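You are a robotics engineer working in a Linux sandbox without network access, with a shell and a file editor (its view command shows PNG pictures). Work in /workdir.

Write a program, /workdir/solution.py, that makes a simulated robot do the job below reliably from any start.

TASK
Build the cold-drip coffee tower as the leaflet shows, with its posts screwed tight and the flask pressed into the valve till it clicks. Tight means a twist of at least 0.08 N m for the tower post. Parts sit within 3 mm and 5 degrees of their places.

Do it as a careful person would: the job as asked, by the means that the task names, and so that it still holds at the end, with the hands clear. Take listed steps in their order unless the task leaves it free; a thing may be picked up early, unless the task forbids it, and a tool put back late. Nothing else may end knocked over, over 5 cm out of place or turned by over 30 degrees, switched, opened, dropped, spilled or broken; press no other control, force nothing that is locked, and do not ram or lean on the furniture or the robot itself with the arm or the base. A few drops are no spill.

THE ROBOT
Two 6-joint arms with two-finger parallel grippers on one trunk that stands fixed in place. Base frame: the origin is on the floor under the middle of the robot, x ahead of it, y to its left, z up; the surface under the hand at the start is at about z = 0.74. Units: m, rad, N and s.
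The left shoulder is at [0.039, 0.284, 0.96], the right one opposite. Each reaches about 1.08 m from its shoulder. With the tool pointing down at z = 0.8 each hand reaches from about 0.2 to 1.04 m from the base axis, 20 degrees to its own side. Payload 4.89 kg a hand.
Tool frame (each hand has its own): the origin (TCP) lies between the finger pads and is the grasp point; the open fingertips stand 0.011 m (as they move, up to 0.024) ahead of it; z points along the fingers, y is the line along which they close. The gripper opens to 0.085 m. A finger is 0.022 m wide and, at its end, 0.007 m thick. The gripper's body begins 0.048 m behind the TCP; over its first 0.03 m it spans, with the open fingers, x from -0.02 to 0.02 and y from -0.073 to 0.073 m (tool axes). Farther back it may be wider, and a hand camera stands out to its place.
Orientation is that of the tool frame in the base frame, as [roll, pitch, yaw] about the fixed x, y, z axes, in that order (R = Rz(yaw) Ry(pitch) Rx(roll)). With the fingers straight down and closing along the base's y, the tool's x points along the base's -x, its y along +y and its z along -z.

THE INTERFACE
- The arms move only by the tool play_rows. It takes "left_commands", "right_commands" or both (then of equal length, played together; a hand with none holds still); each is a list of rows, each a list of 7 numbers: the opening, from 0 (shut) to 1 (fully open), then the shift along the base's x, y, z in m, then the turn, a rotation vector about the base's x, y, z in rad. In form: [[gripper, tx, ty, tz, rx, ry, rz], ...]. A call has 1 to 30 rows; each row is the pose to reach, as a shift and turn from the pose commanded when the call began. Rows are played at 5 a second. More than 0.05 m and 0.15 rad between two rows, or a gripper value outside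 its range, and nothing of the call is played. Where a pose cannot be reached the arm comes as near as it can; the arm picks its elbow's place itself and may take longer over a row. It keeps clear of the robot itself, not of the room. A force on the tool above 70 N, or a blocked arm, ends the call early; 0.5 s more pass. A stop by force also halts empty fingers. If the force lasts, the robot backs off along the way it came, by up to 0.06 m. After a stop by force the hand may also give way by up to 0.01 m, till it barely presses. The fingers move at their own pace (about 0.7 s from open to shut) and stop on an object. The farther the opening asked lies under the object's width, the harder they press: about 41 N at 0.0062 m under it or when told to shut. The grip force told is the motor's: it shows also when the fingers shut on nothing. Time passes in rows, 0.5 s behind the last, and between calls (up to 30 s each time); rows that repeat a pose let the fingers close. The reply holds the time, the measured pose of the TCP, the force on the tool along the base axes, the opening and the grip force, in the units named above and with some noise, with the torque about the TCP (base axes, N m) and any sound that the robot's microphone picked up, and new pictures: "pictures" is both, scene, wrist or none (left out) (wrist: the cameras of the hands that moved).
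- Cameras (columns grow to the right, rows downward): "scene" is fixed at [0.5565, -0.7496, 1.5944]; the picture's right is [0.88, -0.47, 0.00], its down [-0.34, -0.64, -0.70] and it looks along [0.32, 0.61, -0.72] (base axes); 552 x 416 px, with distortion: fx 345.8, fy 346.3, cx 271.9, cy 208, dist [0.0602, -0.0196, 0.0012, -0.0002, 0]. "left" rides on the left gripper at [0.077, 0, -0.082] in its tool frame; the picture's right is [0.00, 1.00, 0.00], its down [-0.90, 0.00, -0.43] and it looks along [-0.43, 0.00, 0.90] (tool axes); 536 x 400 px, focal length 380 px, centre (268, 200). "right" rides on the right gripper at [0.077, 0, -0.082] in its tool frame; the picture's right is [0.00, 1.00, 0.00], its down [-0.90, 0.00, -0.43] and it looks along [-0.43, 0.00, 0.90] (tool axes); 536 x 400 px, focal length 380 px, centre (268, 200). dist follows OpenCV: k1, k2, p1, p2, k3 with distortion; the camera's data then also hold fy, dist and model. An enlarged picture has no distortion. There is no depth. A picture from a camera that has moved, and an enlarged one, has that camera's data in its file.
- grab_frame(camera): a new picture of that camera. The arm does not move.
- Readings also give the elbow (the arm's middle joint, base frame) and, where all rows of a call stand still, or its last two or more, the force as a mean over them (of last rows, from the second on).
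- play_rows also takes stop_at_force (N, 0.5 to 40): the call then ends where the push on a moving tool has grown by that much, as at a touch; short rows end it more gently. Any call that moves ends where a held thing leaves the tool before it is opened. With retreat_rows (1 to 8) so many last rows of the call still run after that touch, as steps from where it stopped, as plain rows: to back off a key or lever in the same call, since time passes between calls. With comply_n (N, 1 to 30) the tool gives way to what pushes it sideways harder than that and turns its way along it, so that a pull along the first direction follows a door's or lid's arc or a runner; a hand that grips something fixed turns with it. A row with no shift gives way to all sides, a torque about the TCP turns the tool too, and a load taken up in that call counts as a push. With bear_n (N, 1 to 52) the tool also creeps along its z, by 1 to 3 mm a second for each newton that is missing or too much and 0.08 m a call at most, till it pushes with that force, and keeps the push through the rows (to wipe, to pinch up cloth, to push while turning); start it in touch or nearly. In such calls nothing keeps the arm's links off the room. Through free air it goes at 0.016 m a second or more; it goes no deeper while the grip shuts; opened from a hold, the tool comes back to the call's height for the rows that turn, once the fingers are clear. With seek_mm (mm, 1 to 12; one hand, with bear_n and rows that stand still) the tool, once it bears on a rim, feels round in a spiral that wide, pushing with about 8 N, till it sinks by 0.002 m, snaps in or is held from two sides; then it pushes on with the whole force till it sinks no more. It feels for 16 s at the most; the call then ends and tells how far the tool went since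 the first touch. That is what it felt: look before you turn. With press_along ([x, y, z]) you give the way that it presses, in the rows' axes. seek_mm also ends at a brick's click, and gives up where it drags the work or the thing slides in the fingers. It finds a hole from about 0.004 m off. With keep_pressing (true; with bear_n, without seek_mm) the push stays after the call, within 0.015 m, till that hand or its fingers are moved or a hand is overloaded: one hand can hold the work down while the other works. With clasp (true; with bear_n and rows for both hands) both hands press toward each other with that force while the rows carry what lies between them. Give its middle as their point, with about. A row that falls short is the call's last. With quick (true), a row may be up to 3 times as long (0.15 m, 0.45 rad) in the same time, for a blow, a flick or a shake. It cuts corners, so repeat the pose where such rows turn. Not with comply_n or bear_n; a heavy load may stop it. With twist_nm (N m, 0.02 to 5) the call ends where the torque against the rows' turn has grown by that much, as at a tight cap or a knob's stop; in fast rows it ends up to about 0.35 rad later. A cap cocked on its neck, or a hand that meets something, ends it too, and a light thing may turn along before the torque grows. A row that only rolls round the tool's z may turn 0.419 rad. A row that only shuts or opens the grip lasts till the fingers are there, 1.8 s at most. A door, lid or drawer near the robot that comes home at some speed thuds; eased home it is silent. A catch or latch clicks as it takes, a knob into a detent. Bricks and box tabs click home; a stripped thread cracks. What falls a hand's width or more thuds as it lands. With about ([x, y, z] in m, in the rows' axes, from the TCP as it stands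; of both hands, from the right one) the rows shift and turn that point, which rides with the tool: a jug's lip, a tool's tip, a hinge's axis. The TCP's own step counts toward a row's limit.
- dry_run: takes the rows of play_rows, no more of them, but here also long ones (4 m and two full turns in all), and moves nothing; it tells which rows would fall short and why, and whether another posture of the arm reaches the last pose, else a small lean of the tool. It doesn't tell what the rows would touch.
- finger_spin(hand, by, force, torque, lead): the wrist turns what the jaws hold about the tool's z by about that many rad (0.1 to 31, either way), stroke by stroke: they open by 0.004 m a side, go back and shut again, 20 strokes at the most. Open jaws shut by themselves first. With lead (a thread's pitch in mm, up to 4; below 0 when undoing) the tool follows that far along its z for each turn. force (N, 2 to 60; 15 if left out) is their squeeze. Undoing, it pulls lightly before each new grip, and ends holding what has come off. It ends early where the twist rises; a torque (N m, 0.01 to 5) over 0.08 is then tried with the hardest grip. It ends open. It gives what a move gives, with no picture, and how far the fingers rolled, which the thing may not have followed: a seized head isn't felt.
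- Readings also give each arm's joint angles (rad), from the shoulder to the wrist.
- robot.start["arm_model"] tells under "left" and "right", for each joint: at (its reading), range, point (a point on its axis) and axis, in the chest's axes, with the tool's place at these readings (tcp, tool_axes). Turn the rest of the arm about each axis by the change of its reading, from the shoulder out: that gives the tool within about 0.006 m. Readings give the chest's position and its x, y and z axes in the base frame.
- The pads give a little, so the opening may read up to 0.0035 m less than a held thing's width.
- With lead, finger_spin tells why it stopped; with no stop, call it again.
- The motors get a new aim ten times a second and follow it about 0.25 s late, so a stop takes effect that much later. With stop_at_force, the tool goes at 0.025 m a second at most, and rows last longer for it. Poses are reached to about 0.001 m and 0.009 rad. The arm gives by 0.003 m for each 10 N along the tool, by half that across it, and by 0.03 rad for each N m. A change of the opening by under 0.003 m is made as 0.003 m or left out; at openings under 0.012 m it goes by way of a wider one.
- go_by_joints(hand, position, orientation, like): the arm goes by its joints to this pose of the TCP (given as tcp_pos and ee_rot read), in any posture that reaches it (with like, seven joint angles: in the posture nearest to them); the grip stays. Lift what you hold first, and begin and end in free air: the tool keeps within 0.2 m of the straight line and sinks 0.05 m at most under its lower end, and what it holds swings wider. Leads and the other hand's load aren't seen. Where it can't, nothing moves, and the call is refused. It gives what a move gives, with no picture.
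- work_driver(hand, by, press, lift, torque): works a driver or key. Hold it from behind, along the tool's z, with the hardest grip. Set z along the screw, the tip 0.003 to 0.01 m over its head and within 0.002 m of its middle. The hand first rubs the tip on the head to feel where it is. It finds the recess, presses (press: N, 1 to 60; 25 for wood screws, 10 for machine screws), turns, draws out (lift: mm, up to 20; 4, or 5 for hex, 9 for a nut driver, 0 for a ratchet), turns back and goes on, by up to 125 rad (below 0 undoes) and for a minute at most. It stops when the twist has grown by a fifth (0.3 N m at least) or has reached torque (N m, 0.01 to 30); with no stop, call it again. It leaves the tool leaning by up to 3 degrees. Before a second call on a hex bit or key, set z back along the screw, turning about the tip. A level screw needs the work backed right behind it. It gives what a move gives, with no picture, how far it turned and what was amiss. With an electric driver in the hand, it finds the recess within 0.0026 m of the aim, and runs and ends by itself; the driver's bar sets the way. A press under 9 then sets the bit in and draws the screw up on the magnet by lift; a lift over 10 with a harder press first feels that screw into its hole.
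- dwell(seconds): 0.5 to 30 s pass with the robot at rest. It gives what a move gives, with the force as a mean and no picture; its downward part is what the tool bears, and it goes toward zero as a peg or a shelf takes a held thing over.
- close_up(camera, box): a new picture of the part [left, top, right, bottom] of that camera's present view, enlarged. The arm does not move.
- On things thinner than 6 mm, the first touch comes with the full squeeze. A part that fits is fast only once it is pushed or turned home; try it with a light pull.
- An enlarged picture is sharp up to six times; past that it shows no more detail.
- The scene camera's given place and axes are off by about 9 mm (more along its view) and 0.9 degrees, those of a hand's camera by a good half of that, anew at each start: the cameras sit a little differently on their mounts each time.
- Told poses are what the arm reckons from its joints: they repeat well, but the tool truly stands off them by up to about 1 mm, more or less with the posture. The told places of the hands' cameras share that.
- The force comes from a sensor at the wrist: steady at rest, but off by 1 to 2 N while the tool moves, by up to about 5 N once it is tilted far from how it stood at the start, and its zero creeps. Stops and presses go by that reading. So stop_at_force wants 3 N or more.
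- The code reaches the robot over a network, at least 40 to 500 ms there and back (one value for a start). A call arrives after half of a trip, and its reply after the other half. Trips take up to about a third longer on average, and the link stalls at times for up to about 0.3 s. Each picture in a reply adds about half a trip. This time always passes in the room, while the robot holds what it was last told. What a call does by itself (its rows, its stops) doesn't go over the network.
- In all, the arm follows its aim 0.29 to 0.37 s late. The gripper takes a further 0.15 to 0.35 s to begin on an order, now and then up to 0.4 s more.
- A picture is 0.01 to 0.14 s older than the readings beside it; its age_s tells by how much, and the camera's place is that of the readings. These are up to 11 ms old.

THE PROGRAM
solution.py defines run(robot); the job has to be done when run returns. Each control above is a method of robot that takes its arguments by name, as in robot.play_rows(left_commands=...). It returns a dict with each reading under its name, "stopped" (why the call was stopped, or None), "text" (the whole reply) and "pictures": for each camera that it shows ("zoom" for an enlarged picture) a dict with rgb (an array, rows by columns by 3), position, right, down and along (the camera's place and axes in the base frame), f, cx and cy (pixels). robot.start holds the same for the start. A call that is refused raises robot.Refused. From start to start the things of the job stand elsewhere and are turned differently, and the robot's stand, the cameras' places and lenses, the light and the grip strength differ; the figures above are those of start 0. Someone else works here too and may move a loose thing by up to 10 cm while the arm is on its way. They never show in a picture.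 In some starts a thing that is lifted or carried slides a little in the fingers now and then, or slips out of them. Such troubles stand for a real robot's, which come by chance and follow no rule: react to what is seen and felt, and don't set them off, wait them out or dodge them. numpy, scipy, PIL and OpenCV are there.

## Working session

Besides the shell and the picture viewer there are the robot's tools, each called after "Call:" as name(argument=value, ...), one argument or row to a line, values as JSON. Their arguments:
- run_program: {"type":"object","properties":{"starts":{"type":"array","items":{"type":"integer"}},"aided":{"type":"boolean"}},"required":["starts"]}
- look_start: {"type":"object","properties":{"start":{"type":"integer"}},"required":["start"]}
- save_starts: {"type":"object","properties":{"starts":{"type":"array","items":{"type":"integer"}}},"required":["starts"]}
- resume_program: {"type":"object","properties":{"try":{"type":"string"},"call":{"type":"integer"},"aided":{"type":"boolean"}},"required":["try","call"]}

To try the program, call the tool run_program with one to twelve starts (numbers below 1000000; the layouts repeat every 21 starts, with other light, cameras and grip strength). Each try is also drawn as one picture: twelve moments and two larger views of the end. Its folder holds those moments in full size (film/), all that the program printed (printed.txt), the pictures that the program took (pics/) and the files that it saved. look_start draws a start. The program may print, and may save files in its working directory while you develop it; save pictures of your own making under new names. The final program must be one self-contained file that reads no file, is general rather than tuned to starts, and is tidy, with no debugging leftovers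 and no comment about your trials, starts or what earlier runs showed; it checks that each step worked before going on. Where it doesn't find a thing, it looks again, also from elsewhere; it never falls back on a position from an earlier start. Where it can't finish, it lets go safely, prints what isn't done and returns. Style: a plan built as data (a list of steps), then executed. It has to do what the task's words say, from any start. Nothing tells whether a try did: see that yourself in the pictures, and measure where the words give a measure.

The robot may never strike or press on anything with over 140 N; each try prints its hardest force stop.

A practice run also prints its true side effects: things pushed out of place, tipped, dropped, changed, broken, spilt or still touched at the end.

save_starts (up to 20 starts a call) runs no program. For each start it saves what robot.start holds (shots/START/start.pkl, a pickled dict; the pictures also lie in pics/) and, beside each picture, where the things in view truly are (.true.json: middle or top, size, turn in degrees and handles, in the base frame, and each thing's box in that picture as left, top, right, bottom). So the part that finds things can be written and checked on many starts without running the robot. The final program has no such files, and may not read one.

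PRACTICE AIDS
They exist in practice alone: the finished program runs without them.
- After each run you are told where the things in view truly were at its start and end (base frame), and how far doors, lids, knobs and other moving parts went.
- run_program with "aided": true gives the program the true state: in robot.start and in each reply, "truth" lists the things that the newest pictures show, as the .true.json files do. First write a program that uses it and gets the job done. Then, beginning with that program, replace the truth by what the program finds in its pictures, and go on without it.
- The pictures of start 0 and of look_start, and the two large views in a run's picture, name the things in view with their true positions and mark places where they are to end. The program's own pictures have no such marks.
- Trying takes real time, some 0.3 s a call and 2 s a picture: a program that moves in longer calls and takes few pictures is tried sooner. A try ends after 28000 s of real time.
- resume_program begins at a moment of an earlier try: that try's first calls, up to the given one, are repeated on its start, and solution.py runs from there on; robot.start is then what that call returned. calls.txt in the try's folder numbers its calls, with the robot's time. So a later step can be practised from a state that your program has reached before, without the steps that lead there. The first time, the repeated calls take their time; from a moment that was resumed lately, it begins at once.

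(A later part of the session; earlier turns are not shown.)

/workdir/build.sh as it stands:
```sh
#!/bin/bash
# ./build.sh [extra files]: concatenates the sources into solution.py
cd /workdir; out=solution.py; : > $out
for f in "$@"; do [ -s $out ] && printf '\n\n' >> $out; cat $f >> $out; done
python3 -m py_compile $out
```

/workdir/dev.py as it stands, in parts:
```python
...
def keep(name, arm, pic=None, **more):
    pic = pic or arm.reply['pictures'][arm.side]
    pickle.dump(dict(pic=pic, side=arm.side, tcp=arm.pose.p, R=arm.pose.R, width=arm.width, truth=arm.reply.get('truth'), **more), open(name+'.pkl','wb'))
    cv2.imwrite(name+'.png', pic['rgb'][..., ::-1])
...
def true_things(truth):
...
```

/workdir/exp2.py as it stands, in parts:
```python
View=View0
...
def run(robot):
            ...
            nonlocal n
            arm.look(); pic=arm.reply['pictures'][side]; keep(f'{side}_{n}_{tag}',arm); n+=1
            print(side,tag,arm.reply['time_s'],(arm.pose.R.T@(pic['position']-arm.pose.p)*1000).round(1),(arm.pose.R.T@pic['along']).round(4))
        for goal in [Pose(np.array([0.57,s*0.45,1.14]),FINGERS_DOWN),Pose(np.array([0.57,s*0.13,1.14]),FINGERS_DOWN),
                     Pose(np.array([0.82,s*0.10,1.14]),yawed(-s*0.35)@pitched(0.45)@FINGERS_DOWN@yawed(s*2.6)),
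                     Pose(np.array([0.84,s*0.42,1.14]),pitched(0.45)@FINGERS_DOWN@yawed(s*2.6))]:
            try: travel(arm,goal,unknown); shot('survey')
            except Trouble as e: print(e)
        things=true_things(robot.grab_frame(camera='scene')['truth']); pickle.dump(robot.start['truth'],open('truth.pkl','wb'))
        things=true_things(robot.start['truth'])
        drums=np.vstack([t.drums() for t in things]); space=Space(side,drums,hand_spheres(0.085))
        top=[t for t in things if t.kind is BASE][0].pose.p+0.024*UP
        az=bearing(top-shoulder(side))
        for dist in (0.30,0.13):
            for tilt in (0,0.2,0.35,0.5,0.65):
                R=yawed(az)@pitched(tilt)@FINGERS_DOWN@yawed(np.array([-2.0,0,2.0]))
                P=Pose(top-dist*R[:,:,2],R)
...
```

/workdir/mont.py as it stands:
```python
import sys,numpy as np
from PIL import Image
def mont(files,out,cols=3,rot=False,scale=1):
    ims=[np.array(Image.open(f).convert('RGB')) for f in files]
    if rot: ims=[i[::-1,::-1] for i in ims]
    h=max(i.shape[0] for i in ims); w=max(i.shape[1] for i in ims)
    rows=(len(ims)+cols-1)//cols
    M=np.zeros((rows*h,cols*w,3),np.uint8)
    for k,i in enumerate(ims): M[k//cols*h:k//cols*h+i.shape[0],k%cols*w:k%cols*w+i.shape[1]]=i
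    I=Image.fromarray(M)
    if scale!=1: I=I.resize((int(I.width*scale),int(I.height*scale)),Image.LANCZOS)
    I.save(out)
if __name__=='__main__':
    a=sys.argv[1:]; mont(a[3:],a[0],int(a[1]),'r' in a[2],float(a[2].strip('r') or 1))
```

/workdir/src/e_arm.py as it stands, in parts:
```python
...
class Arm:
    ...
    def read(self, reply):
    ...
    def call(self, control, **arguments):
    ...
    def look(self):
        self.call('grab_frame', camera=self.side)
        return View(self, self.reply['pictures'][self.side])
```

Call:
run_program(
  starts=[0,1,2,3,4,5,6,7,8,9,10,11],
  aided=true,
)

```text
start 0: the program crashed; ended at 6 s after 4 calls; force stops 0; side effects: none; picture: runs/013_start0/film.png
truly, at the start (base frame, m): weighted tower base middle [0.758, 0.097, 0.752], turned -92.0 degrees; brass finial middle [0.671, -0.321, 0.751], turned -32.0 degrees; brass finial middle [0.794, -0.136, 0.751], turned 18.0 degrees; brass finial middle [0.901, 0.076, 0.751], turned 0.0 degrees; large cup holder middle [0.686, 0.316, 0.747], turned 14.0 degrees; small cup holder middle [0.775, 0.583, 0.747], turned -3.0 degrees; glass carafe middle [0.679, -0.085, 0.79], turned -2.0 degrees; china funnel middle [0.641, -0.194, 0.751], turned 35.0 degrees; grounds cup middle [0.87, -0.302, 0.789], turned 173.0 degrees; drip spreader middle [0.74, -0.367, 0.762], turned -170.0 degrees; drip valve middle [0.83, -0.08, 0.766], turned 63.0 degrees; flask lid middle [0.827, -0.201, 0.75], turned 26.0 degrees; tower post middle [0.893, 0.385, 0.894], turned -110.0 degrees; tower post middle [0.874, 0.334, 0.894], turned -110.0 degrees; tower post middle [0.855, 0.282, 0.894], turned -110.0 degrees; water flask middle [0.571, -0.354, 0.781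], turned -107.0 degrees
truly, at the end (base frame, m): weighted tower base middle [0.758, 0.097, 0.752], turned -92.0 degrees; brass finial middle [0.671, -0.321, 0.751], turned -32.0 degrees; brass finial middle [0.794, -0.136, 0.751], turned 18.0 degrees; brass finial middle [0.901, 0.076, 0.751], turned 0.0 degrees; large cup holder middle [0.686, 0.316, 0.747], turned 14.0 degrees; small cup holder middle [0.775, 0.583, 0.747], turned -3.0 degrees; glass carafe middle [0.679, -0.085, 0.79], turned -2.0 degrees; china funnel middle [0.641, -0.194, 0.751], turned 35.0 degrees; grounds cup middle [0.87, -0.302, 0.789], turned 173.0 degrees; drip spreader middle [0.74, -0.367, 0.762], turned -170.0 degrees; drip valve middle [0.83, -0.08, 0.766], turned 63.0 degrees; flask lid middle [0.827, -0.201, 0.75], turned 26.0 degrees; tower post middle [0.893, 0.385, 0.894], turned -110.0 degrees; tower post middle [0.874, 0.334, 0.894], turned -110.0 degrees; tower post middle [0.855, 0.282, 0.894], turned -110.0 degrees; water flask middle [0.571, -0.354, 0.781], turned -107.0 degrees
Traceback (most recent call last):
  File "solution.py", line 511, in run
    try: travel(arm,goal,unknown); shot('survey')
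                                   ~~~~^^^^^^^^^^
  File "solution.py", line 506, in shot
    arm.look(); pic=arm.reply['pictures'][side]; keep(f'{side}_{n}_{tag}',arm); n+=1
    ~~~~~~~~^^
  File "solution.py", line 463, in look
    self.call('grab_frame', camera=self.side)
    ~~~~~~~~~^^^^^^^^^^^^^^^^^^^^^^^^^^^^^^^^
  File "solution.py", line 407, in call
    self.read(getattr(self.robot, control)(**arguments))
    ~~~~~~~~~^^^^^^^^^^^^^^^^^^^^^^^^^^^^^^^^^^^^^^^^^^^
  File "solution.py", line 400, in read
    self.pose = Pose(reading('tcp_pos'), Rotation.from_euler('xyz', reading('ee_rot')).as_matrix())
                     ~~~~~~~^^^^^^^^^^^
  File "solution.py", line 398, in reading
    return np.array(reply['%s_%s' % (self.side, name)], float)
                    ~~~~~^^^^^^^^^^^^^^^^^^^^^^^^^^^^^
KeyError: 'right_tcp_pos'

start 1: the program crashed; ended at 7 s after 4 calls; force stops 0; side effects: none; picture: runs/013_start1/film.png
truly, at the start (base frame, m): weighted tower base middle [0.798, 0.078, 0.752], turned 96.0 degrees; brass finial middle [0.744, -0.295, 0.751], turned -103.0 degrees; brass finial middle [0.937, -0.277, 0.751], turned 40.0 degrees; brass finial middle [0.826, -0.346, 0.751], turned -35.0 degrees; large cup holder middle [0.739, 0.299, 0.747], turned -90.0 degrees; small cup holder middle [0.809, 0.649, 0.747], turned -7.0 degrees; glass carafe middle [0.863, -0.083, 0.79], turned 84.0 degrees; china funnel middle [0.694, -0.144, 0.751], turned 137.0 degrees; grounds cup middle [0.742, -0.382, 0.789], turned 58.0 degrees; drip spreader middle [0.647, 0.082, 0.762], turned -7.0 degrees; drip valve middle [1.041, 0.069, 0.766], turned 29.0 degrees; flask lid middle [0.973, -0.11, 0.75], turned -127.0 degrees; tower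 post middle [0.891, 0.45, 0.894], turned -56.0 degrees; tower post middle [0.922, 0.405, 0.894], turned -56.0 degrees; tower post middle [0.953, 0.359, 0.894], turned -56.0 degrees; water flask middle [0.825, -0.203, 0.808], turned -71.0 degrees
truly, at the end (base frame, m): weighted tower base middle [0.798, 0.078, 0.752], turned 96.0 degrees; brass finial middle [0.744, -0.295, 0.751], turned -103.0 degrees; brass finial middle [0.937, -0.277, 0.751], turned 40.0 degrees; brass finial middle [0.826, -0.346, 0.751], turned -35.0 degrees; large cup holder middle [0.739, 0.299, 0.747], turned -90.0 degrees; small cup holder middle [0.809, 0.649, 0.747], turned -7.0 degrees; glass carafe middle [0.863, -0.083, 0.79], turned 84.0 degrees; china funnel middle [0.694, -0.144, 0.751], turned 137.0 degrees; grounds cup middle [0.742, -0.382, 0.789], turned 58.0 degrees; drip spreader middle [0.647, 0.082, 0.762], turned -7.0 degrees; drip valve middle [1.041, 0.069, 0.766], turned 29.0 degrees; flask lid middle [0.973, -0.11, 0.75], turned -127.0 degrees; tower post middle [0.891, 0.45, 0.894], turned -56.0 degrees; tower post middle [0.922, 0.405, 0.894], turned -56.0 degrees; tower post middle [0.953, 0.359, 0.894], turned -56.0 degrees; water flask middle [0.825, -0.203, 0.808], turned -71.0 degrees
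Traceback (most recent call last):
  File "solution.py", line 511, in run
    try: travel(arm,goal,unknown); shot('survey')
                                   ~~~~^^^^^^^^^^
  File "solution.py", line 506, in shot
    arm.look(); pic=arm.reply['pictures'][side]; keep(f'{side}_{n}_{tag}',arm); n+=1
    ~~~~~~~~^^
  File "solution.py", line 463, in look
    self.call('grab_frame', camera=self.side)
    ~~~~~~~~~^^^^^^^^^^^^^^^^^^^^^^^^^^^^^^^^
  File "solution.py", line 407, in call
    self.read(getattr(self.robot, control)(**arguments))
    ~~~~~~~~~^^^^^^^^^^^^^^^^^^^^^^^^^^^^^^^^^^^^^^^^^^^
  File "solution.py", line 400, in read
    self.pose = Pose(reading('tcp_pos'), Rotation.from_euler('xyz', reading('ee_rot')).as_matrix())
                     ~~~~~~~^^^^^^^^^^^
  File "solution.py", line 398, in reading
    return np.array(reply['%s_%s' % (self.side, name)], float)
                    ~~~~~^^^^^^^^^^^^^^^^^^^^^^^^^^^^^
KeyError: 'right_tcp_pos'

start 2: the program crashed; ended at 6 s after 4 calls; force stops 0; side effects: none; picture: runs/013_start2/film.png
truly, at the start (base frame, m): weighted tower base middle [0.786, -0.04, 0.752], turned 176.0 degrees; brass finial middle [0.916, 0.072, 0.751], turned -172.0 degrees; brass finial middle [0.63, -0.06, 0.751], turned 66.0 degrees; brass finial middle [0.741, -0.499, 0.751], turned -53.0 degrees; large cup holder middle [0.658, 0.165, 0.747], turned -97.0 degrees; small cup holder middle [0.661, 0.373, 0.747], turned 112.0 degrees; glass carafe middle [0.63, -0.229, 0.79], turned -68.0 degrees; china funnel middle [0.737, -0.236, 0.751], turned 117.0 degrees; grounds cup middle [0.624, -0.422, 0.789], turned 159.0 degrees; drip spreader middle [0.839, -0.41, 0.762], turned 155.0 degrees; drip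 valve middle [0.747, -0.336, 0.766], turned 42.0 degrees; flask lid middle [0.93, -0.466, 0.75], turned 85.0 degrees; tower post middle [0.941, 0.256, 0.894], turned -124.0 degrees; tower post middle [0.911, 0.21, 0.894], turned -124.0 degrees; tower post middle [0.88, 0.164, 0.894], turned -124.0 degrees; water flask middle [0.943, -0.271, 0.781], turned -44.0 degrees
truly, at the end (base frame, m): weighted tower base middle [0.786, -0.04, 0.752], turned 176.0 degrees; brass finial middle [0.916, 0.072, 0.751], turned -172.0 degrees; brass finial middle [0.63, -0.06, 0.751], turned 66.0 degrees; brass finial middle [0.741, -0.499, 0.751], turned -53.0 degrees; large cup holder middle [0.658, 0.165, 0.747], turned -97.0 degrees; small cup holder middle [0.661, 0.373, 0.747], turned 112.0 degrees; glass carafe middle [0.63, -0.229, 0.79], turned -68.0 degrees; china funnel middle [0.737, -0.236, 0.751], turned 117.0 degrees; grounds cup middle [0.624, -0.422, 0.789], turned 159.0 degrees; drip spreader middle [0.839, -0.41, 0.762], turned 155.0 degrees; drip valve middle [0.747, -0.336, 0.766], turned 42.0 degrees; flask lid middle [0.93, -0.466, 0.75], turned 85.0 degrees; tower post middle [0.941, 0.256, 0.894], turned -124.0 degrees; tower post middle [0.911, 0.21, 0.894], turned -124.0 degrees; tower post middle [0.88, 0.164, 0.894], turned -124.0 degrees; water flask middle [0.943, -0.271, 0.781], turned -44.0 degrees
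Traceback (most recent call last):
  File "solution.py", line 511, in run
    try: travel(arm,goal,unknown); shot('survey')
                                   ~~~~^^^^^^^^^^
  File "solution.py", line 506, in shot
    arm.look(); pic=arm.reply['pictures'][side]; keep(f'{side}_{n}_{tag}',arm); n+=1
    ~~~~~~~~^^
  File "solution.py", line 463, in look
    self.call('grab_frame', camera=self.side)
    ~~~~~~~~~^^^^^^^^^^^^^^^^^^^^^^^^^^^^^^^^
  File "solution.py", line 407, in call
    self.read(getattr(self.robot, control)(**arguments))
    ~~~~~~~~~^^^^^^^^^^^^^^^^^^^^^^^^^^^^^^^^^^^^^^^^^^^
  File "solution.py", line 400, in read
    self.pose = Pose(reading('tcp_pos'), Rotation.from_euler('xyz', reading('ee_rot')).as_matrix())
                     ~~~~~~~^^^^^^^^^^^
  File "solution.py", line 398, in reading
    return np.array(reply['%s_%s' % (self.side, name)], float)
                    ~~~~~^^^^^^^^^^^^^^^^^^^^^^^^^^^^^
KeyError: 'right_tcp_pos'

start 3: the program crashed; ended at 8 s after 4 calls; force stops 0; side effects: none; picture: runs/013_start3/film.png
truly, at the start (base frame, m): weighted tower base middle [0.93, 0.122, 0.752], turned -111.0 degrees; brass finial middle [0.609, 0.153, 0.751], turned 78.0 degrees; brass finial middle [0.749, 0.143, 0.751], turned -78.0 degrees; brass finial middle [0.579, -0.109, 0.751], turned 84.0 degrees; large cup holder middle [0.683, 0.337, 0.747], turned -117.0 degrees; small cup holder middle [0.676, 0.579, 0.747], turned 49.0 degrees; glass carafe middle [0.734, -0.096, 0.79], turned 54.0 degrees; china funnel middle [0.638, -0.314, 0.751], turned 11.0 degrees; grounds cup middle [0.763, -0.21, 0.789], turned 174.0 degrees; drip spreader middle [0.676, 0.103, 0.762], turned -149.0 degrees; drip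 valve middle [0.862, -0.068, 0.766], turned 25.0 degrees; flask lid middle [0.893, -0.314, 0.75], turned 155.0 degrees; tower post middle [0.874, 0.485, 0.894], turned -98.0 degrees; tower post middle [0.866, 0.43, 0.894], turned -98.0 degrees; tower post middle [0.858, 0.376, 0.894], turned -98.0 degrees; water flask middle [0.761, -0.37, 0.783], turned 76.0 degrees
truly, at the end (base frame, m): weighted tower base middle [0.93, 0.122, 0.752], turned -111.0 degrees; brass finial middle [0.609, 0.153, 0.751], turned 78.0 degrees; brass finial middle [0.749, 0.143, 0.751], turned -78.0 degrees; brass finial middle [0.579, -0.109, 0.751], turned 84.0 degrees; large cup holder middle [0.683, 0.337, 0.747], turned -117.0 degrees; small cup holder middle [0.676, 0.579, 0.747], turned 49.0 degrees; glass carafe middle [0.734, -0.096, 0.79], turned 54.0 degrees; china funnel middle [0.638, -0.314, 0.751], turned 11.0 degrees; grounds cup middle [0.763, -0.21, 0.789], turned 174.0 degrees; drip spreader middle [0.676, 0.103, 0.762], turned -149.0 degrees; drip valve middle [0.862, -0.068, 0.766], turned 25.0 degrees; flask lid middle [0.893, -0.314, 0.75], turned 155.0 degrees; tower post middle [0.866, 0.43, 0.894], turned -98.0 degrees; tower post middle [0.858, 0.376, 0.894], turned -98.0 degrees; water flask middle [0.761, -0.37, 0.783], turned 76.0 degrees
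Traceback (most recent call last):
  File "solution.py", line 511, in run
    try: travel(arm,goal,unknown); shot('survey')
                                   ~~~~^^^^^^^^^^
  File "solution.py", line 506, in shot
    arm.look(); pic=arm.reply['pictures'][side]; keep(f'{side}_{n}_{tag}',arm); n+=1
    ~~~~~~~~^^
  File "solution.py", line 463, in look
    self.call('grab_frame', camera=self.side)
    ~~~~~~~~~^^^^^^^^^^^^^^^^^^^^^^^^^^^^^^^^
  File "solution.py", line 407, in call
    self.read(getattr(self.robot, control)(**arguments))
    ~~~~~~~~~^^^^^^^^^^^^^^^^^^^^^^^^^^^^^^^^^^^^^^^^^^^
  File "solution.py", line 400, in read
    self.pose = Pose(reading('tcp_pos'), Rotation.from_euler('xyz', reading('ee_rot')).as_matrix())
                     ~~~~~~~^^^^^^^^^^^
  File "solution.py", line 398, in reading
    return np.array(reply['%s_%s' % (self.side, name)], float)
                    ~~~~~^^^^^^^^^^^^^^^^^^^^^^^^^^^^^
KeyError: 'right_tcp_pos'

start 4: the program crashed; ended at 7 s after 4 calls; force stops 0; side effects: none; picture: runs/013_start4/film.png
truly, at the start (base frame, m): weighted tower base middle [0.795, 0.005, 0.752], turned -100.0 degrees; brass finial middle [0.951, -0.258, 0.751], turned 46.0 degrees; brass finial middle [0.844, -0.4, 0.751], turned 136.0 degrees; brass finial middle [0.88, -0.326, 0.751], turned 89.0 degrees; large cup holder middle [0.661, 0.255, 0.747], turned -90.0 degrees; small cup holder middle [0.675, 0.452, 0.747], turned 156.0 degrees; glass carafe middle [0.609, -0.141, 0.79], turned 164.0 degrees; china funnel middle [0.614, 0.087, 0.751], turned 37.0 degrees; grounds cup middle [0.637, -0.451, 0.789], turned -177.0 degrees; drip spreader middle [0.767, -0.17, 0.762], turned -26.0 degrees; drip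 valve middle [0.848, -0.261, 0.766], turned -40.0 degrees; flask lid middle [0.957, -0.072, 0.75], turned 172.0 degrees; tower post middle [0.931, 0.336, 0.894], turned -122.0 degrees; tower post middle [0.902, 0.289, 0.894], turned -122.0 degrees; tower post middle [0.873, 0.242, 0.894], turned -122.0 degrees; water flask middle [0.632, -0.312, 0.781], turned 115.0 degrees
truly, at the end (base frame, m): weighted tower base middle [0.795, 0.005, 0.752], turned -100.0 degrees; brass finial middle [0.951, -0.258, 0.751], turned 46.0 degrees; brass finial middle [0.844, -0.4, 0.751], turned 136.0 degrees; brass finial middle [0.88, -0.326, 0.751], turned 89.0 degrees; large cup holder middle [0.661, 0.255, 0.747], turned -90.0 degrees; small cup holder middle [0.675, 0.452, 0.747], turned 156.0 degrees; glass carafe middle [0.609, -0.141, 0.79], turned 164.0 degrees; china funnel middle [0.614, 0.087, 0.751], turned 37.0 degrees; grounds cup middle [0.637, -0.451, 0.789], turned -177.0 degrees; drip spreader middle [0.767, -0.17, 0.762], turned -26.0 degrees; drip valve middle [0.848, -0.261, 0.766], turned -40.0 degrees; flask lid middle [0.957, -0.072, 0.75], turned 172.0 degrees; tower post middle [0.931, 0.336, 0.894], turned -122.0 degrees; tower post middle [0.902, 0.289, 0.894], turned -122.0 degrees; tower post middle [0.873, 0.242, 0.894], turned -122.0 degrees; water flask middle [0.632, -0.312, 0.781], turned 115.0 degrees
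Traceback (most recent call last):
  File "solution.py", line 511, in run
    try: travel(arm,goal,unknown); shot('survey')
                                   ~~~~^^^^^^^^^^
  File "solution.py", line 506, in shot
    arm.look(); pic=arm.reply['pictures'][side]; keep(f'{side}_{n}_{tag}',arm); n+=1
    ~~~~~~~~^^
  File "solution.py", line 463, in look
    self.call('grab_frame', camera=self.side)
    ~~~~~~~~~^^^^^^^^^^^^^^^^^^^^^^^^^^^^^^^^
  File "solution.py", line 407, in call
    self.read(getattr(self.robot, control)(**arguments))
    ~~~~~~~~~^^^^^^^^^^^^^^^^^^^^^^^^^^^^^^^^^^^^^^^^^^^
  File "solution.py", line 400, in read
    self.pose = Pose(reading('tcp_pos'), Rotation.from_euler('xyz', reading('ee_rot')).as_matrix())
                     ~~~~~~~^^^^^^^^^^^
  File "solution.py", line 398, in reading
    return np.array(reply['%s_%s' % (self.side, name)], float)
                    ~~~~~^^^^^^^^^^^^^^^^^^^^^^^^^^^^^
KeyError: 'right_tcp_pos'

start 5: the program crashed; ended at 7 s after 4 calls; force stops 0; side effects: none; picture: runs/013_start5/film.png
truly, at the start (base frame, m): weighted tower base middle [0.786, 0.068, 0.752], turned -176.0 degrees; brass finial middle [0.612, 0.092, 0.751], turned -19.0 degrees; brass finial middle [0.611, -0.047, 0.751], turned -164.0 degrees; brass finial middle [0.949, -0.396, 0.751], turned 131.0 degrees; large cup holder middle [0.699, 0.27, 0.747], turned -90.0 degrees; small cup holder middle [0.754, 0.509, 0.747], turned -30.0 degrees; glass carafe middle [0.635, -0.145, 0.79], turned 30.0 degrees; china funnel middle [0.611, -0.332, 0.751], turned 35.0 degrees; grounds cup middle [0.763, -0.099, 0.789], turned -8.0 degrees; drip spreader middle [0.842, -0.187, 0.762], turned -178.0 degrees;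 drip valve middle [0.691, -0.249, 0.766], turned -30.0 degrees; flask lid middle [0.864, -0.093, 0.75], turned -25.0 degrees; tower post middle [0.852, 0.351, 0.894], turned -65.0 degrees; tower post middle [0.875, 0.3, 0.894], turned -65.0 degrees; tower post middle [0.898, 0.251, 0.894], turned -65.0 degrees; water flask middle [0.725, -0.338, 0.808], turned -93.0 degrees
truly, at the end (base frame, m): weighted tower base middle [0.786, 0.068, 0.752], turned -176.0 degrees; brass finial middle [0.612, 0.092, 0.751], turned -19.0 degrees; brass finial middle [0.611, -0.047, 0.751], turned -164.0 degrees; brass finial middle [0.949, -0.396, 0.751], turned 131.0 degrees; large cup holder middle [0.699, 0.27, 0.747], turned -90.0 degrees; small cup holder middle [0.754, 0.509, 0.747], turned -30.0 degrees; glass carafe middle [0.635, -0.145, 0.79], turned 30.0 degrees; china funnel middle [0.611, -0.332, 0.751], turned 35.0 degrees; grounds cup middle [0.763, -0.099, 0.789], turned -8.0 degrees; drip spreader middle [0.842, -0.187, 0.762], turned -178.0 degrees; drip valve middle [0.691, -0.249, 0.766], turned -30.0 degrees; flask lid middle [0.864, -0.093, 0.75], turned -25.0 degrees; tower post middle [0.852, 0.351, 0.894], turned -65.0 degrees; tower post middle [0.875, 0.3, 0.894], turned -65.0 degrees; tower post middle [0.898, 0.251, 0.894], turned -65.0 degrees; water flask middle [0.725, -0.338, 0.808], turned -93.0 degrees
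Traceback (most recent call last):
  File "solution.py", line 511, in run
    try: travel(arm,goal,unknown); shot('survey')
                                   ~~~~^^^^^^^^^^
  File "solution.py", line 506, in shot
    arm.look(); pic=arm.reply['pictures'][side]; keep(f'{side}_{n}_{tag}',arm); n+=1
    ~~~~~~~~^^
  File "solution.py", line 463, in look
    self.call('grab_frame', camera=self.side)
    ~~~~~~~~~^^^^^^^^^^^^^^^^^^^^^^^^^^^^^^^^
  File "solution.py", line 407, in call
    self.read(getattr(self.robot, control)(**arguments))
    ~~~~~~~~~^^^^^^^^^^^^^^^^^^^^^^^^^^^^^^^^^^^^^^^^^^^
  File "solution.py", line 400, in read
    self.pose = Pose(reading('tcp_pos'), Rotation.from_euler('xyz', reading('ee_rot')).as_matrix())
                     ~~~~~~~^^^^^^^^^^^
  File "solution.py", line 398, in reading
    return np.array(reply['%s_%s' % (self.side, name)], float)
                    ~~~~~^^^^^^^^^^^^^^^^^^^^^^^^^^^^^
KeyError: 'right_tcp_pos'

start 6: the program crashed; ended at 7 s after 4 calls; force stops 0; side effects: none; picture: runs/013_start6/film.png
truly, at the start (base frame, m): weighted tower base middle [0.76, 0.1, 0.752], turned -90.0 degrees; brass finial middle [0.931, 0.127, 0.751], turned -126.0 degrees; brass finial middle [0.84, 0.239, 0.751], turned 56.0 degrees; brass finial middle [0.62, 0.015, 0.751], turned -155.0 degrees; large cup holder middle [0.675, 0.318, 0.747], turned -22.0 degrees; small cup holder middle [0.648, 0.619, 0.747], turned 38.0 degrees; glass carafe middle [0.602, 0.135, 0.79], turned 78.0 degrees; china funnel middle [0.638, -0.24, 0.751], turned 7.0 degrees; grounds cup middle [0.622, -0.382, 0.789], turned 41.0 degrees; drip spreader middle [0.9, -0.118, 0.762], turned 68.0 degrees; drip valve middle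 [0.632, -0.137, 0.766], turned -7.0 degrees; flask lid middle [0.815, -0.118, 0.75], turned 69.0 degrees; tower post middle [0.891, 0.423, 0.894], turned -57.0 degrees; tower post middle [0.921, 0.377, 0.894], turned -57.0 degrees; tower post middle [0.95, 0.331, 0.894], turned -57.0 degrees; water flask middle [0.809, -0.38, 0.781], turned 102.0 degrees
truly, at the end (base frame, m): weighted tower base middle [0.76, 0.1, 0.752], turned -90.0 degrees; brass finial middle [0.931, 0.127, 0.751], turned -126.0 degrees; brass finial middle [0.84, 0.239, 0.751], turned 56.0 degrees; brass finial middle [0.62, 0.015, 0.751], turned -155.0 degrees; large cup holder middle [0.675, 0.318, 0.747], turned -22.0 degrees; small cup holder middle [0.648, 0.619, 0.747], turned 38.0 degrees; glass carafe middle [0.602, 0.135, 0.79], turned 78.0 degrees; china funnel middle [0.638, -0.24, 0.751], turned 7.0 degrees; grounds cup middle [0.622, -0.382, 0.789], turned 41.0 degrees; drip spreader middle [0.9, -0.118, 0.762], turned 68.0 degrees; drip valve middle [0.632, -0.137, 0.766], turned -7.0 degrees; flask lid middle [0.815, -0.118, 0.75], turned 69.0 degrees; tower post middle [0.891, 0.423, 0.894], turned -57.0 degrees; tower post middle [0.921, 0.377, 0.894], turned -57.0 degrees; tower post middle [0.95, 0.331, 0.894], turned -57.0 degrees; water flask middle [0.809, -0.38, 0.781], turned 102.0 degrees
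Traceback (most recent call last):
  File "solution.py", line 511, in run
    try: travel(arm,goal,unknown); shot('survey')
                                   ~~~~^^^^^^^^^^
  File "solution.py", line 506, in shot
    arm.look(); pic=arm.reply['pictures'][side]; keep(f'{side}_{n}_{tag}',arm); n+=1
    ~~~~~~~~^^
  File "solution.py", line 463, in look
    self.call('grab_frame', camera=self.side)
    ~~~~~~~~~^^^^^^^^^^^^^^^^^^^^^^^^^^^^^^^^
  File "solution.py", line 407, in call
    self.read(getattr(self.robot, control)(**arguments))
    ~~~~~~~~~^^^^^^^^^^^^^^^^^^^^^^^^^^^^^^^^^^^^^^^^^^^
  File "solution.py", line 400, in read
    self.pose = Pose(reading('tcp_pos'), Rotation.from_euler('xyz', reading('ee_rot')).as_matrix())
                     ~~~~~~~^^^^^^^^^^^
  File "solution.py", line 398, in reading
    return np.array(reply['%s_%s' % (self.side, name)], float)
                    ~~~~~^^^^^^^^^^^^^^^^^^^^^^^^^^^^^
KeyError: 'right_tcp_pos'

start 7: the program crashed; ended at 7 s after 4 calls; force stops 0; side effects: none; picture: runs/013_start7/film.png
truly, at the start (base frame, m): weighted tower base middle [0.847, 0.012, 0.752], turned 103.0 degrees; brass finial middle [0.875, -0.289, 0.751], turned -130.0 degrees; brass finial middle [0.879, -0.235, 0.751], turned 72.0 degrees; brass finial middle [0.912, -0.147, 0.751], turned -146.0 degrees; large cup holder middle [0.632, 0.117, 0.747], turned 87.0 degrees; small cup holder middle [0.696, 0.338, 0.747], turned 132.0 degrees; glass carafe middle [0.655, -0.131, 0.79], turned -143.0 degrees; china funnel middle [0.642, -0.253, 0.751], turned 56.0 degrees; grounds cup middle [0.638, -0.352, 0.789], turned 114.0 degrees; drip spreader middle [0.764, -0.163, 0.762], turned -145.0 degrees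; drip valve middle [0.653, -0.473, 0.766], turned -140.0 degrees; flask lid middle [0.896, -0.427, 0.75], turned -30.0 degrees; tower post middle [0.864, 0.356, 0.894], turned -72.0 degrees; tower post middle [0.881, 0.304, 0.894], turned -72.0 degrees; tower post middle [0.897, 0.251, 0.894], turned -72.0 degrees; water flask middle [0.739, -0.379, 0.808], turned -88.0 degrees
truly, at the end (base frame, m): weighted tower base middle [0.847, 0.012, 0.752], turned 103.0 degrees; brass finial middle [0.875, -0.289, 0.751], turned -130.0 degrees; brass finial middle [0.879, -0.235, 0.751], turned 72.0 degrees; brass finial middle [0.912, -0.147, 0.751], turned -146.0 degrees; large cup holder middle [0.632, 0.117, 0.747], turned 87.0 degrees; small cup holder middle [0.696, 0.338, 0.747], turned 132.0 degrees; glass carafe middle [0.655, -0.131, 0.79], turned -143.0 degrees; china funnel middle [0.642, -0.253, 0.751], turned 56.0 degrees; grounds cup middle [0.638, -0.352, 0.789], turned 114.0 degrees; drip spreader middle [0.764, -0.163, 0.762], turned -145.0 degrees; drip valve middle [0.653, -0.473, 0.766], turned -140.0 degrees; flask lid middle [0.896, -0.427, 0.75], turned -30.0 degrees; tower post middle [0.864, 0.356, 0.894], turned -72.0 degrees; tower post middle [0.881, 0.304, 0.894], turned -72.0 degrees; tower post middle [0.897, 0.251, 0.894], turned -72.0 degrees; water flask middle [0.739, -0.379, 0.808], turned -88.0 degrees
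Traceback (most recent call last):
  File "solution.py", line 511, in run
    try: travel(arm,goal,unknown); shot('survey')
                                   ~~~~^^^^^^^^^^
  File "solution.py", line 506, in shot
    arm.look(); pic=arm.reply['pictures'][side]; keep(f'{side}_{n}_{tag}',arm); n+=1
    ~~~~~~~~^^
  File "solution.py", line 463, in look
    self.call('grab_frame', camera=self.side)
    ~~~~~~~~~^^^^^^^^^^^^^^^^^^^^^^^^^^^^^^^^
  File "solution.py", line 407, in call
    self.read(getattr(self.robot, control)(**arguments))
    ~~~~~~~~~^^^^^^^^^^^^^^^^^^^^^^^^^^^^^^^^^^^^^^^^^^^
  File "solution.py", line 400, in read
    self.pose = Pose(reading('tcp_pos'), Rotation.from_euler('xyz', reading('ee_rot')).as_matrix())
                     ~~~~~~~^^^^^^^^^^^
  File "solution.py", line 398, in reading
    return np.array(reply['%s_%s' % (self.side, name)], float)
                    ~~~~~^^^^^^^^^^^^^^^^^^^^^^^^^^^^^
KeyError: 'right_tcp_pos'

start 8: the program crashed; ended at 6 s after 4 calls; force stops 0; side effects: none; picture: runs/013_start8/film.png
truly, at the start (base frame, m): weighted tower base middle [0.9, 0.033, 0.752], turned -76.0 degrees; brass finial middle [0.703, -0.18, 0.751], turned 120.0 degrees; brass finial middle [0.632, 0.037, 0.751], turned -27.0 degrees; brass finial middle [0.904, -0.218, 0.751], turned -123.0 degrees; large cup holder middle [0.656, 0.241, 0.747], turned 20.0 degrees; small cup holder middle [0.692, 0.498, 0.747], turned 137.0 degrees; glass carafe middle [0.613, -0.112, 0.79], turned -43.0 degrees; china funnel middle [0.641, -0.39, 0.751], turned -90.0 degrees; grounds cup middle [0.781, -0.479, 0.789], turned -167.0 degrees; drip spreader middle [0.726, -0.015, 0.762], turned 141.0 degrees; drip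 valve middle [0.925, -0.125, 0.766], turned 109.0 degrees; flask lid middle [0.914, -0.289, 0.75], turned 41.0 degrees; tower post middle [0.885, 0.37, 0.894], turned -97.0 degrees; tower post middle [0.878, 0.315, 0.894], turned -97.0 degrees; tower post middle [0.872, 0.261, 0.894], turned -97.0 degrees; water flask middle [0.622, -0.314, 0.781], turned -51.0 degrees
truly, at the end (base frame, m): weighted tower base middle [0.9, 0.033, 0.752], turned -76.0 degrees; brass finial middle [0.703, -0.18, 0.751], turned 120.0 degrees; brass finial middle [0.632, 0.037, 0.751], turned -27.0 degrees; brass finial middle [0.904, -0.218, 0.751], turned -123.0 degrees; large cup holder middle [0.656, 0.241, 0.747], turned 20.0 degrees; small cup holder middle [0.692, 0.498, 0.747], turned 137.0 degrees; glass carafe middle [0.613, -0.112, 0.79], turned -43.0 degrees; china funnel middle [0.641, -0.39, 0.751], turned -90.0 degrees; grounds cup middle [0.781, -0.479, 0.789], turned -167.0 degrees; drip spreader middle [0.726, -0.015, 0.762], turned 141.0 degrees; drip valve middle [0.925, -0.125, 0.766], turned 109.0 degrees; flask lid middle [0.914, -0.289, 0.75], turned 41.0 degrees; tower post middle [0.885, 0.37, 0.894], turned -97.0 degrees; tower post middle [0.878, 0.315, 0.894], turned -97.0 degrees; tower post middle [0.872, 0.261, 0.894], turned -97.0 degrees; water flask middle [0.622, -0.314, 0.781], turned -51.0 degrees
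Traceback (most recent call last):
  File "solution.py", line 511, in run
    try: travel(arm,goal,unknown); shot('survey')
                                   ~~~~^^^^^^^^^^
  File "solution.py", line 506, in shot
    arm.look(); pic=arm.reply['pictures'][side]; keep(f'{side}_{n}_{tag}',arm); n+=1
    ~~~~~~~~^^
  File "solution.py", line 463, in look
    self.call('grab_frame', camera=self.side)
    ~~~~~~~~~^^^^^^^^^^^^^^^^^^^^^^^^^^^^^^^^
  File "solution.py", line 407, in call
    self.read(getattr(self.robot, control)(**arguments))
    ~~~~~~~~~^^^^^^^^^^^^^^^^^^^^^^^^^^^^^^^^^^^^^^^^^^^
  File "solution.py", line 400, in read
    self.pose = Pose(reading('tcp_pos'), Rotation.from_euler('xyz', reading('ee_rot')).as_matrix())
                     ~~~~~~~^^^^^^^^^^^
  File "solution.py", line 398, in reading
    return np.array(reply['%s_%s' % (self.side, name)], float)
                    ~~~~~^^^^^^^^^^^^^^^^^^^^^^^^^^^^^
KeyError: 'right_tcp_pos'

start 9: the program crashed; ended at 8 s after 4 calls; force stops 0; side effects: none; picture: runs/013_start9/film.png
truly, at the start (base frame, m): weighted tower base middle [0.761, 0.124, 0.752], turned -86.0 degrees; brass finial middle [0.611, 0.003, 0.751], turned 36.0 degrees; brass finial middle [0.926, 0.1, 0.751], turned -169.0 degrees; brass finial middle [0.605, -0.29, 0.751], turned -53.0 degrees; large cup holder middle [0.771, 0.345, 0.747], turned 11.0 degrees; small cup holder middle [0.697, 0.553, 0.747], turned 39.0 degrees; glass carafe middle [0.708, -0.384, 0.79], turned 153.0 degrees; china funnel middle [0.634, -0.075, 0.751], turned -44.0 degrees; grounds cup middle [0.645, -0.207, 0.789], turned -16.0 degrees; drip spreader middle [0.925, -0.191, 0.762], turned -89.0 degrees; drip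 valve middle [0.831, -0.314, 0.766], turned -16.0 degrees; flask lid middle [0.734, -0.052, 0.75], turned -178.0 degrees; tower post middle [0.917, 0.456, 0.894], turned -80.0 degrees; tower post middle [0.926, 0.402, 0.894], turned -80.0 degrees; tower post middle [0.936, 0.348, 0.894], turned -80.0 degrees; water flask middle [0.891, 0.014, 0.781], turned 117.0 degrees
truly, at the end (base frame, m): weighted tower base middle [0.761, 0.124, 0.752], turned -86.0 degrees; brass finial middle [0.611, 0.003, 0.751], turned 36.0 degrees; brass finial middle [0.926, 0.1, 0.751], turned -169.0 degrees; brass finial middle [0.605, -0.29, 0.751], turned -53.0 degrees; large cup holder middle [0.771, 0.345, 0.747], turned 11.0 degrees; small cup holder middle [0.697, 0.553, 0.747], turned 39.0 degrees; glass carafe middle [0.708, -0.384, 0.79], turned 153.0 degrees; china funnel middle [0.634, -0.075, 0.751], turned -44.0 degrees; grounds cup middle [0.645, -0.207, 0.789], turned -16.0 degrees; drip spreader middle [0.925, -0.191, 0.762], turned -89.0 degrees; drip valve middle [0.831, -0.314, 0.766], turned -16.0 degrees; flask lid middle [0.734, -0.052, 0.75], turned -178.0 degrees; tower post middle [0.917, 0.456, 0.894], turned -80.0 degrees; tower post middle [0.926, 0.402, 0.894], turned -80.0 degrees; tower post middle [0.936, 0.348, 0.894], turned -80.0 degrees; water flask middle [0.891, 0.014, 0.781], turned 117.0 degrees
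Traceback (most recent call last):
  File "solution.py", line 511, in run
    try: travel(arm,goal,unknown); shot('survey')
                                   ~~~~^^^^^^^^^^
  File "solution.py", line 506, in shot
    arm.look(); pic=arm.reply['pictures'][side]; keep(f'{side}_{n}_{tag}',arm); n+=1
    ~~~~~~~~^^
  File "solution.py", line 463, in look
    self.call('grab_frame', camera=self.side)
    ~~~~~~~~~^^^^^^^^^^^^^^^^^^^^^^^^^^^^^^^^
  File "solution.py", line 407, in call
    self.read(getattr(self.robot, control)(**arguments))
    ~~~~~~~~~^^^^^^^^^^^^^^^^^^^^^^^^^^^^^^^^^^^^^^^^^^^
  File "solution.py", line 400, in read
    self.pose = Pose(reading('tcp_pos'), Rotation.from_euler('xyz', reading('ee_rot')).as_matrix())
                     ~~~~~~~^^^^^^^^^^^
  File "solution.py", line 398, in reading
    return np.array(reply['%s_%s' % (self.side, name)], float)
                    ~~~~~^^^^^^^^^^^^^^^^^^^^^^^^^^^^^
KeyError: 'right_tcp_pos'

start 10: the program crashed; ended at 6 s after 4 calls; force stops 0; side effects: none; picture: runs/013_start10/film.png
truly, at the start (base frame, m): weighted tower base middle [0.878, -0.028, 0.752], turned -6.0 degrees; brass finial middle [0.745, -0.139, 0.751], turned -47.0 degrees; brass finial middle [0.739, -0.451, 0.751], turned -3.0 degrees; brass finial middle [0.717, -0.015, 0.751], turned 105.0 degrees; large cup holder middle [0.693, 0.173, 0.747], turned -93.0 degrees; small cup holder middle [0.694, 0.441, 0.747], turned -69.0 degrees; glass carafe middle [0.636, -0.315, 0.79], turned 149.0 degrees; china funnel middle [0.875, -0.23, 0.751], turned -89.0 degrees; grounds cup middle [0.672, -0.183, 0.789], turned 26.0 degrees; drip spreader middle [0.894, -0.384, 0.762], turned 32.0 degrees;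 drip valve middle [0.593, -0.17, 0.766], turned -59.0 degrees; flask lid middle [0.662, -0.437, 0.75], turned -154.0 degrees; tower post middle [0.862, 0.366, 0.894], turned -65.0 degrees; tower post middle [0.885, 0.316, 0.894], turned -65.0 degrees; tower post middle [0.909, 0.267, 0.894], turned -65.0 degrees; water flask middle [0.779, -0.338, 0.808], turned -104.0 degrees
truly, at the end (base frame, m): weighted tower base middle [0.878, -0.028, 0.752], turned -6.0 degrees; brass finial middle [0.745, -0.139, 0.751], turned -47.0 degrees; brass finial middle [0.739, -0.451, 0.751], turned -3.0 degrees; brass finial middle [0.717, -0.015, 0.751], turned 105.0 degrees; large cup holder middle [0.693, 0.173, 0.747], turned -93.0 degrees; small cup holder middle [0.694, 0.441, 0.747], turned -69.0 degrees; glass carafe middle [0.636, -0.315, 0.79], turned 149.0 degrees; china funnel middle [0.875, -0.23, 0.751], turned -89.0 degrees; grounds cup middle [0.672, -0.183, 0.789], turned 26.0 degrees; drip spreader middle [0.894, -0.384, 0.762], turned 32.0 degrees; drip valve middle [0.593, -0.17, 0.766], turned -59.0 degrees; flask lid middle [0.662, -0.437, 0.75], turned -154.0 degrees; tower post middle [0.862, 0.366, 0.894], turned -65.0 degrees; tower post middle [0.885, 0.316, 0.894], turned -65.0 degrees; tower post middle [0.909, 0.267, 0.894], turned -65.0 degrees; water flask middle [0.779, -0.338, 0.808], turned -104.0 degrees
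Traceback (most recent call last):
  File "solution.py", line 511, in run
    try: travel(arm,goal,unknown); shot('survey')
                                   ~~~~^^^^^^^^^^
  File "solution.py", line 506, in shot
    arm.look(); pic=arm.reply['pictures'][side]; keep(f'{side}_{n}_{tag}',arm); n+=1
    ~~~~~~~~^^
  File "solution.py", line 463, in look
    self.call('grab_frame', camera=self.side)
    ~~~~~~~~~^^^^^^^^^^^^^^^^^^^^^^^^^^^^^^^^
  File "solution.py", line 407, in call
    self.read(getattr(self.robot, control)(**arguments))
    ~~~~~~~~~^^^^^^^^^^^^^^^^^^^^^^^^^^^^^^^^^^^^^^^^^^^
  File "solution.py", line 400, in read
    self.pose = Pose(reading('tcp_pos'), Rotation.from_euler('xyz', reading('ee_rot')).as_matrix())
                     ~~~~~~~^^^^^^^^^^^
  File "solution.py", line 398, in reading
    return np.array(reply['%s_%s' % (self.side, name)], float)
                    ~~~~~^^^^^^^^^^^^^^^^^^^^^^^^^^^^^
KeyError: 'right_tcp_pos'

start 11: the program crashed; ended at 7 s after 4 calls; force stops 0; side effects: none; picture: runs/013_start11/film.png
truly, at the start (base frame, m): weighted tower base middle [0.868, 0.009, 0.752], turned 87.0 degrees; brass finial middle [0.658, -0.468, 0.751], turned -73.0 degrees; brass finial middle [0.72, -0.114, 0.751], turned 134.0 degrees; brass finial middle [0.702, -0.056, 0.751], turned -78.0 degrees; large cup holder middle [0.662, 0.253, 0.747], turned -102.0 degrees; small cup holder middle [0.749, 0.487, 0.747], turned -4.0 degrees; glass carafe middle [0.61, -0.097, 0.79], turned 144.0 degrees; china funnel middle [0.63, -0.24, 0.751], turned 109.0 degrees; grounds cup middle [0.911, -0.379, 0.789], turned 134.0 degrees; drip spreader middle [0.726, -0.268, 0.762], turned 161.0 degrees; drip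 valve middle [0.87, -0.198, 0.766], turned 142.0 degrees; flask lid middle [0.889, -0.285, 0.75], turned -177.0 degrees; tower post middle [0.941, 0.318, 0.894], turned -117.0 degrees; tower post middle [0.916, 0.269, 0.894], turned -117.0 degrees; tower post middle [0.892, 0.22, 0.894], turned -117.0 degrees; water flask middle [0.726, -0.373, 0.808], turned -83.0 degrees
truly, at the end (base frame, m): weighted tower base middle [0.868, 0.009, 0.752], turned 87.0 degrees; brass finial middle [0.658, -0.468, 0.751], turned -73.0 degrees; brass finial middle [0.72, -0.114, 0.751], turned 134.0 degrees; brass finial middle [0.702, -0.056, 0.751], turned -78.0 degrees; large cup holder middle [0.662, 0.253, 0.747], turned -102.0 degrees; small cup holder middle [0.749, 0.487, 0.747], turned -4.0 degrees; glass carafe middle [0.61, -0.097, 0.79], turned 144.0 degrees; china funnel middle [0.63, -0.24, 0.751], turned 109.0 degrees; grounds cup middle [0.911, -0.379, 0.789], turned 134.0 degrees; drip spreader middle [0.726, -0.268, 0.762], turned 161.0 degrees; drip valve middle [0.87, -0.198, 0.766], turned 142.0 degrees; flask lid middle [0.889, -0.285, 0.75], turned -177.0 degrees; tower post middle [0.941, 0.318, 0.894], turned -117.0 degrees; tower post middle [0.916, 0.269, 0.894], turned -117.0 degrees; tower post middle [0.892, 0.22, 0.894], turned -117.0 degrees; water flask middle [0.726, -0.373, 0.808], turned -83.0 degrees
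Traceback (most recent call last):
  File "solution.py", line 511, in run
    try: travel(arm,goal,unknown); shot('survey')
                                   ~~~~^^^^^^^^^^
  File "solution.py", line 506, in shot
    arm.look(); pic=arm.reply['pictures'][side]; keep(f'{side}_{n}_{tag}',arm); n+=1
    ~~~~~~~~^^
  File "solution.py", line 463, in look
    self.call('grab_frame', camera=self.side)
    ~~~~~~~~~^^^^^^^^^^^^^^^^^^^^^^^^^^^^^^^^
  File "solution.py", line 407, in call
    self.read(getattr(self.robot, control)(**arguments))
    ~~~~~~~~~^^^^^^^^^^^^^^^^^^^^^^^^^^^^^^^^^^^^^^^^^^^
  File "solution.py", line 400, in read
    self.pose = Pose(reading('tcp_pos'), Rotation.from_euler('xyz', reading('ee_rot')).as_matrix())
                     ~~~~~~~^^^^^^^^^^^
  File "solution.py", line 398, in reading
    return np.array(reply['%s_%s' % (self.side, name)], float)
                    ~~~~~^^^^^^^^^^^^^^^^^^^^^^^^^^^^^
KeyError: 'right_tcp_pos'
```

```bash
cd /workdir && python3 - <<'E'
s=open('src/e_arm.py').read()
s=s.replace("""        self.call('grab_frame', camera=self.side)
        return View(self, self.reply['pictures'][self.side])
""","""        return View(self, self.robot.grab_frame(camera=self.side)['pictures'][self.side])
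""")
open('src/e_arm.py','w').write(s)
s=open('exp2.py').read()
s=s.replace("arm.look(); pic=arm.reply['pictures'][side]; keep(f'{side}_{n}_{tag}',arm)","pic=arm.look().pic; keep(f'{side}_{n}_{tag}',arm,pic)")
s=s.replace("things=true_things(robot.grab_frame(camera='scene')['truth']); ","")
open('exp2.py','w').write(s)
E
./build.sh src/a_geometry.py src/b_robot_shape.py src/c_parts.py src/e_arm.py dev.py exp2.py
```

```text
(no output)
```

Call:
run_program(
  starts=[3],
  aided=true,
)

```text
start 3: the program ran to its end; ended at 126 s after 49 calls; force stops 0; side effects: none; picture: runs/014_start3/film.png
truly, at the start (base frame, m): weighted tower base middle [0.93, 0.122, 0.752], turned -111.0 degrees; brass finial middle [0.609, 0.153, 0.751], turned 78.0 degrees; brass finial middle [0.749, 0.143, 0.751], turned -78.0 degrees; brass finial middle [0.579, -0.109, 0.751], turned 84.0 degrees; large cup holder middle [0.683, 0.337, 0.747], turned -117.0 degrees; small cup holder middle [0.676, 0.579, 0.747], turned 49.0 degrees; glass carafe middle [0.734, -0.096, 0.79], turned 54.0 degrees; china funnel middle [0.638, -0.314, 0.751], turned 11.0 degrees; grounds cup middle [0.763, -0.21, 0.789], turned 174.0 degrees; drip spreader middle [0.676, 0.103, 0.762], turned -149.0 degrees; drip valve middle [0.862, -0.068, 0.766], turned 25.0 degrees; flask lid middle [0.893, -0.314, 0.75], turned 155.0 degrees; tower post middle [0.874, 0.485, 0.894], turned -98.0 degrees; tower post middle [0.866, 0.43, 0.894], turned -98.0 degrees; tower post middle [0.858, 0.376, 0.894], turned -98.0 degrees; water flask middle [0.761, -0.37, 0.783], turned 76.0 degrees
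truly, at the end (base frame, m): weighted tower base middle [0.93, 0.122, 0.752], turned -111.0 degrees; brass finial middle [0.609, 0.153, 0.751], turned 78.0 degrees; brass finial middle [0.579, -0.109, 0.751], turned 84.0 degrees; large cup holder middle [0.683, 0.337, 0.747], turned -117.0 degrees; small cup holder middle [0.676, 0.579, 0.747], turned 49.0 degrees; glass carafe middle [0.734, -0.096, 0.79], turned 54.0 degrees; china funnel middle [0.638, -0.314, 0.751], turned 11.0 degrees; grounds cup middle [0.763, -0.21, 0.789], turned 174.0 degrees; drip valve middle [0.862, -0.068, 0.766], turned 25.0 degrees; flask lid middle [0.893, -0.314, 0.75], turned 155.0 degrees; water flask middle [0.761, -0.37, 0.783], turned 76.0 degrees
right survey 7.0 [ 76.8   0.9 -81.9] [-0.4322 -0.003   0.9018]
right survey 11.1 [ 76.5   0.2 -82. ] [-0.4311 -0.0018  0.9022]
right survey 19.7 [ 76.8  -0.1 -82.4] [-0.4289  0.001   0.9034]
right survey 23.6 [ 77.4  -0.7 -81.6] [-4.289e-01  7.000e-04  9.034e-01]
tilt 0.35
right cal 28.3 [ 77.4  -0.2 -82.1] [-4.300e-01  1.000e-04  9.029e-01]
right cal 34.1 [ 76.3   0.1 -81.8] [-4.312e-01 -1.000e-04  9.023e-01]
right cal 39.8 [ 77.1   0.6 -82.2] [-0.4316  0.0024  0.902 ]
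tilt 0.5
right cal 43.0 [ 77.3   0.5 -81.8] [-0.4309  0.002   0.9024]
right cal 48.9 [ 76.5   0.  -82.1] [-0.4313  0.0012  0.9023]
right cal 54.7 [ 76.6  -0.7 -82.1] [-4.299e-01  7.000e-04  9.029e-01]
left survey 66.2 [ 77.8  -1.1 -80.8] [-0.4336  0.      0.9011]
left survey 70.2 [ 76.7  -0.5 -81.2] [-0.4316 -0.0034  0.902 ]
left survey 78.9 [ 75.8   0.8 -80.7] [-0.4294  0.0013  0.9031]
left survey 82.7 [ 75.5   0.8 -81.3] [-0.4289  0.0012  0.9033]
tilt 0.2
left cal 93.7 [ 77.8   0.8 -81.3] [-0.4289 -0.0023  0.9033]
left cal 99.3 [ 76.8  -1.7 -81. ] [-4.312e-01  7.000e-04  9.023e-01]
left cal 105.0 [ 75.9   0.4 -80.8] [-0.4315  0.0033  0.9021]
tilt 0.2
left cal 108.1 [ 75.5   0.2 -80.5] [-0.4292  0.0016  0.9032]
left cal 113.9 [ 77.1  -0.9 -81.3] [-0.43    0.0014  0.9028]
left cal 119.5 [ 78.2   1.1 -81. ] [-0.4293 -0.0022  0.9032]
```

```bash
cd /workdir && python3 mont.py v/a.png 4 r0.75 runs/014_start3/{right,left}_{0,1,2,3}_survey.png runs/014_start3/{right,left}_{4,5,7,8}_cal.png
```

```text
(no output)
```

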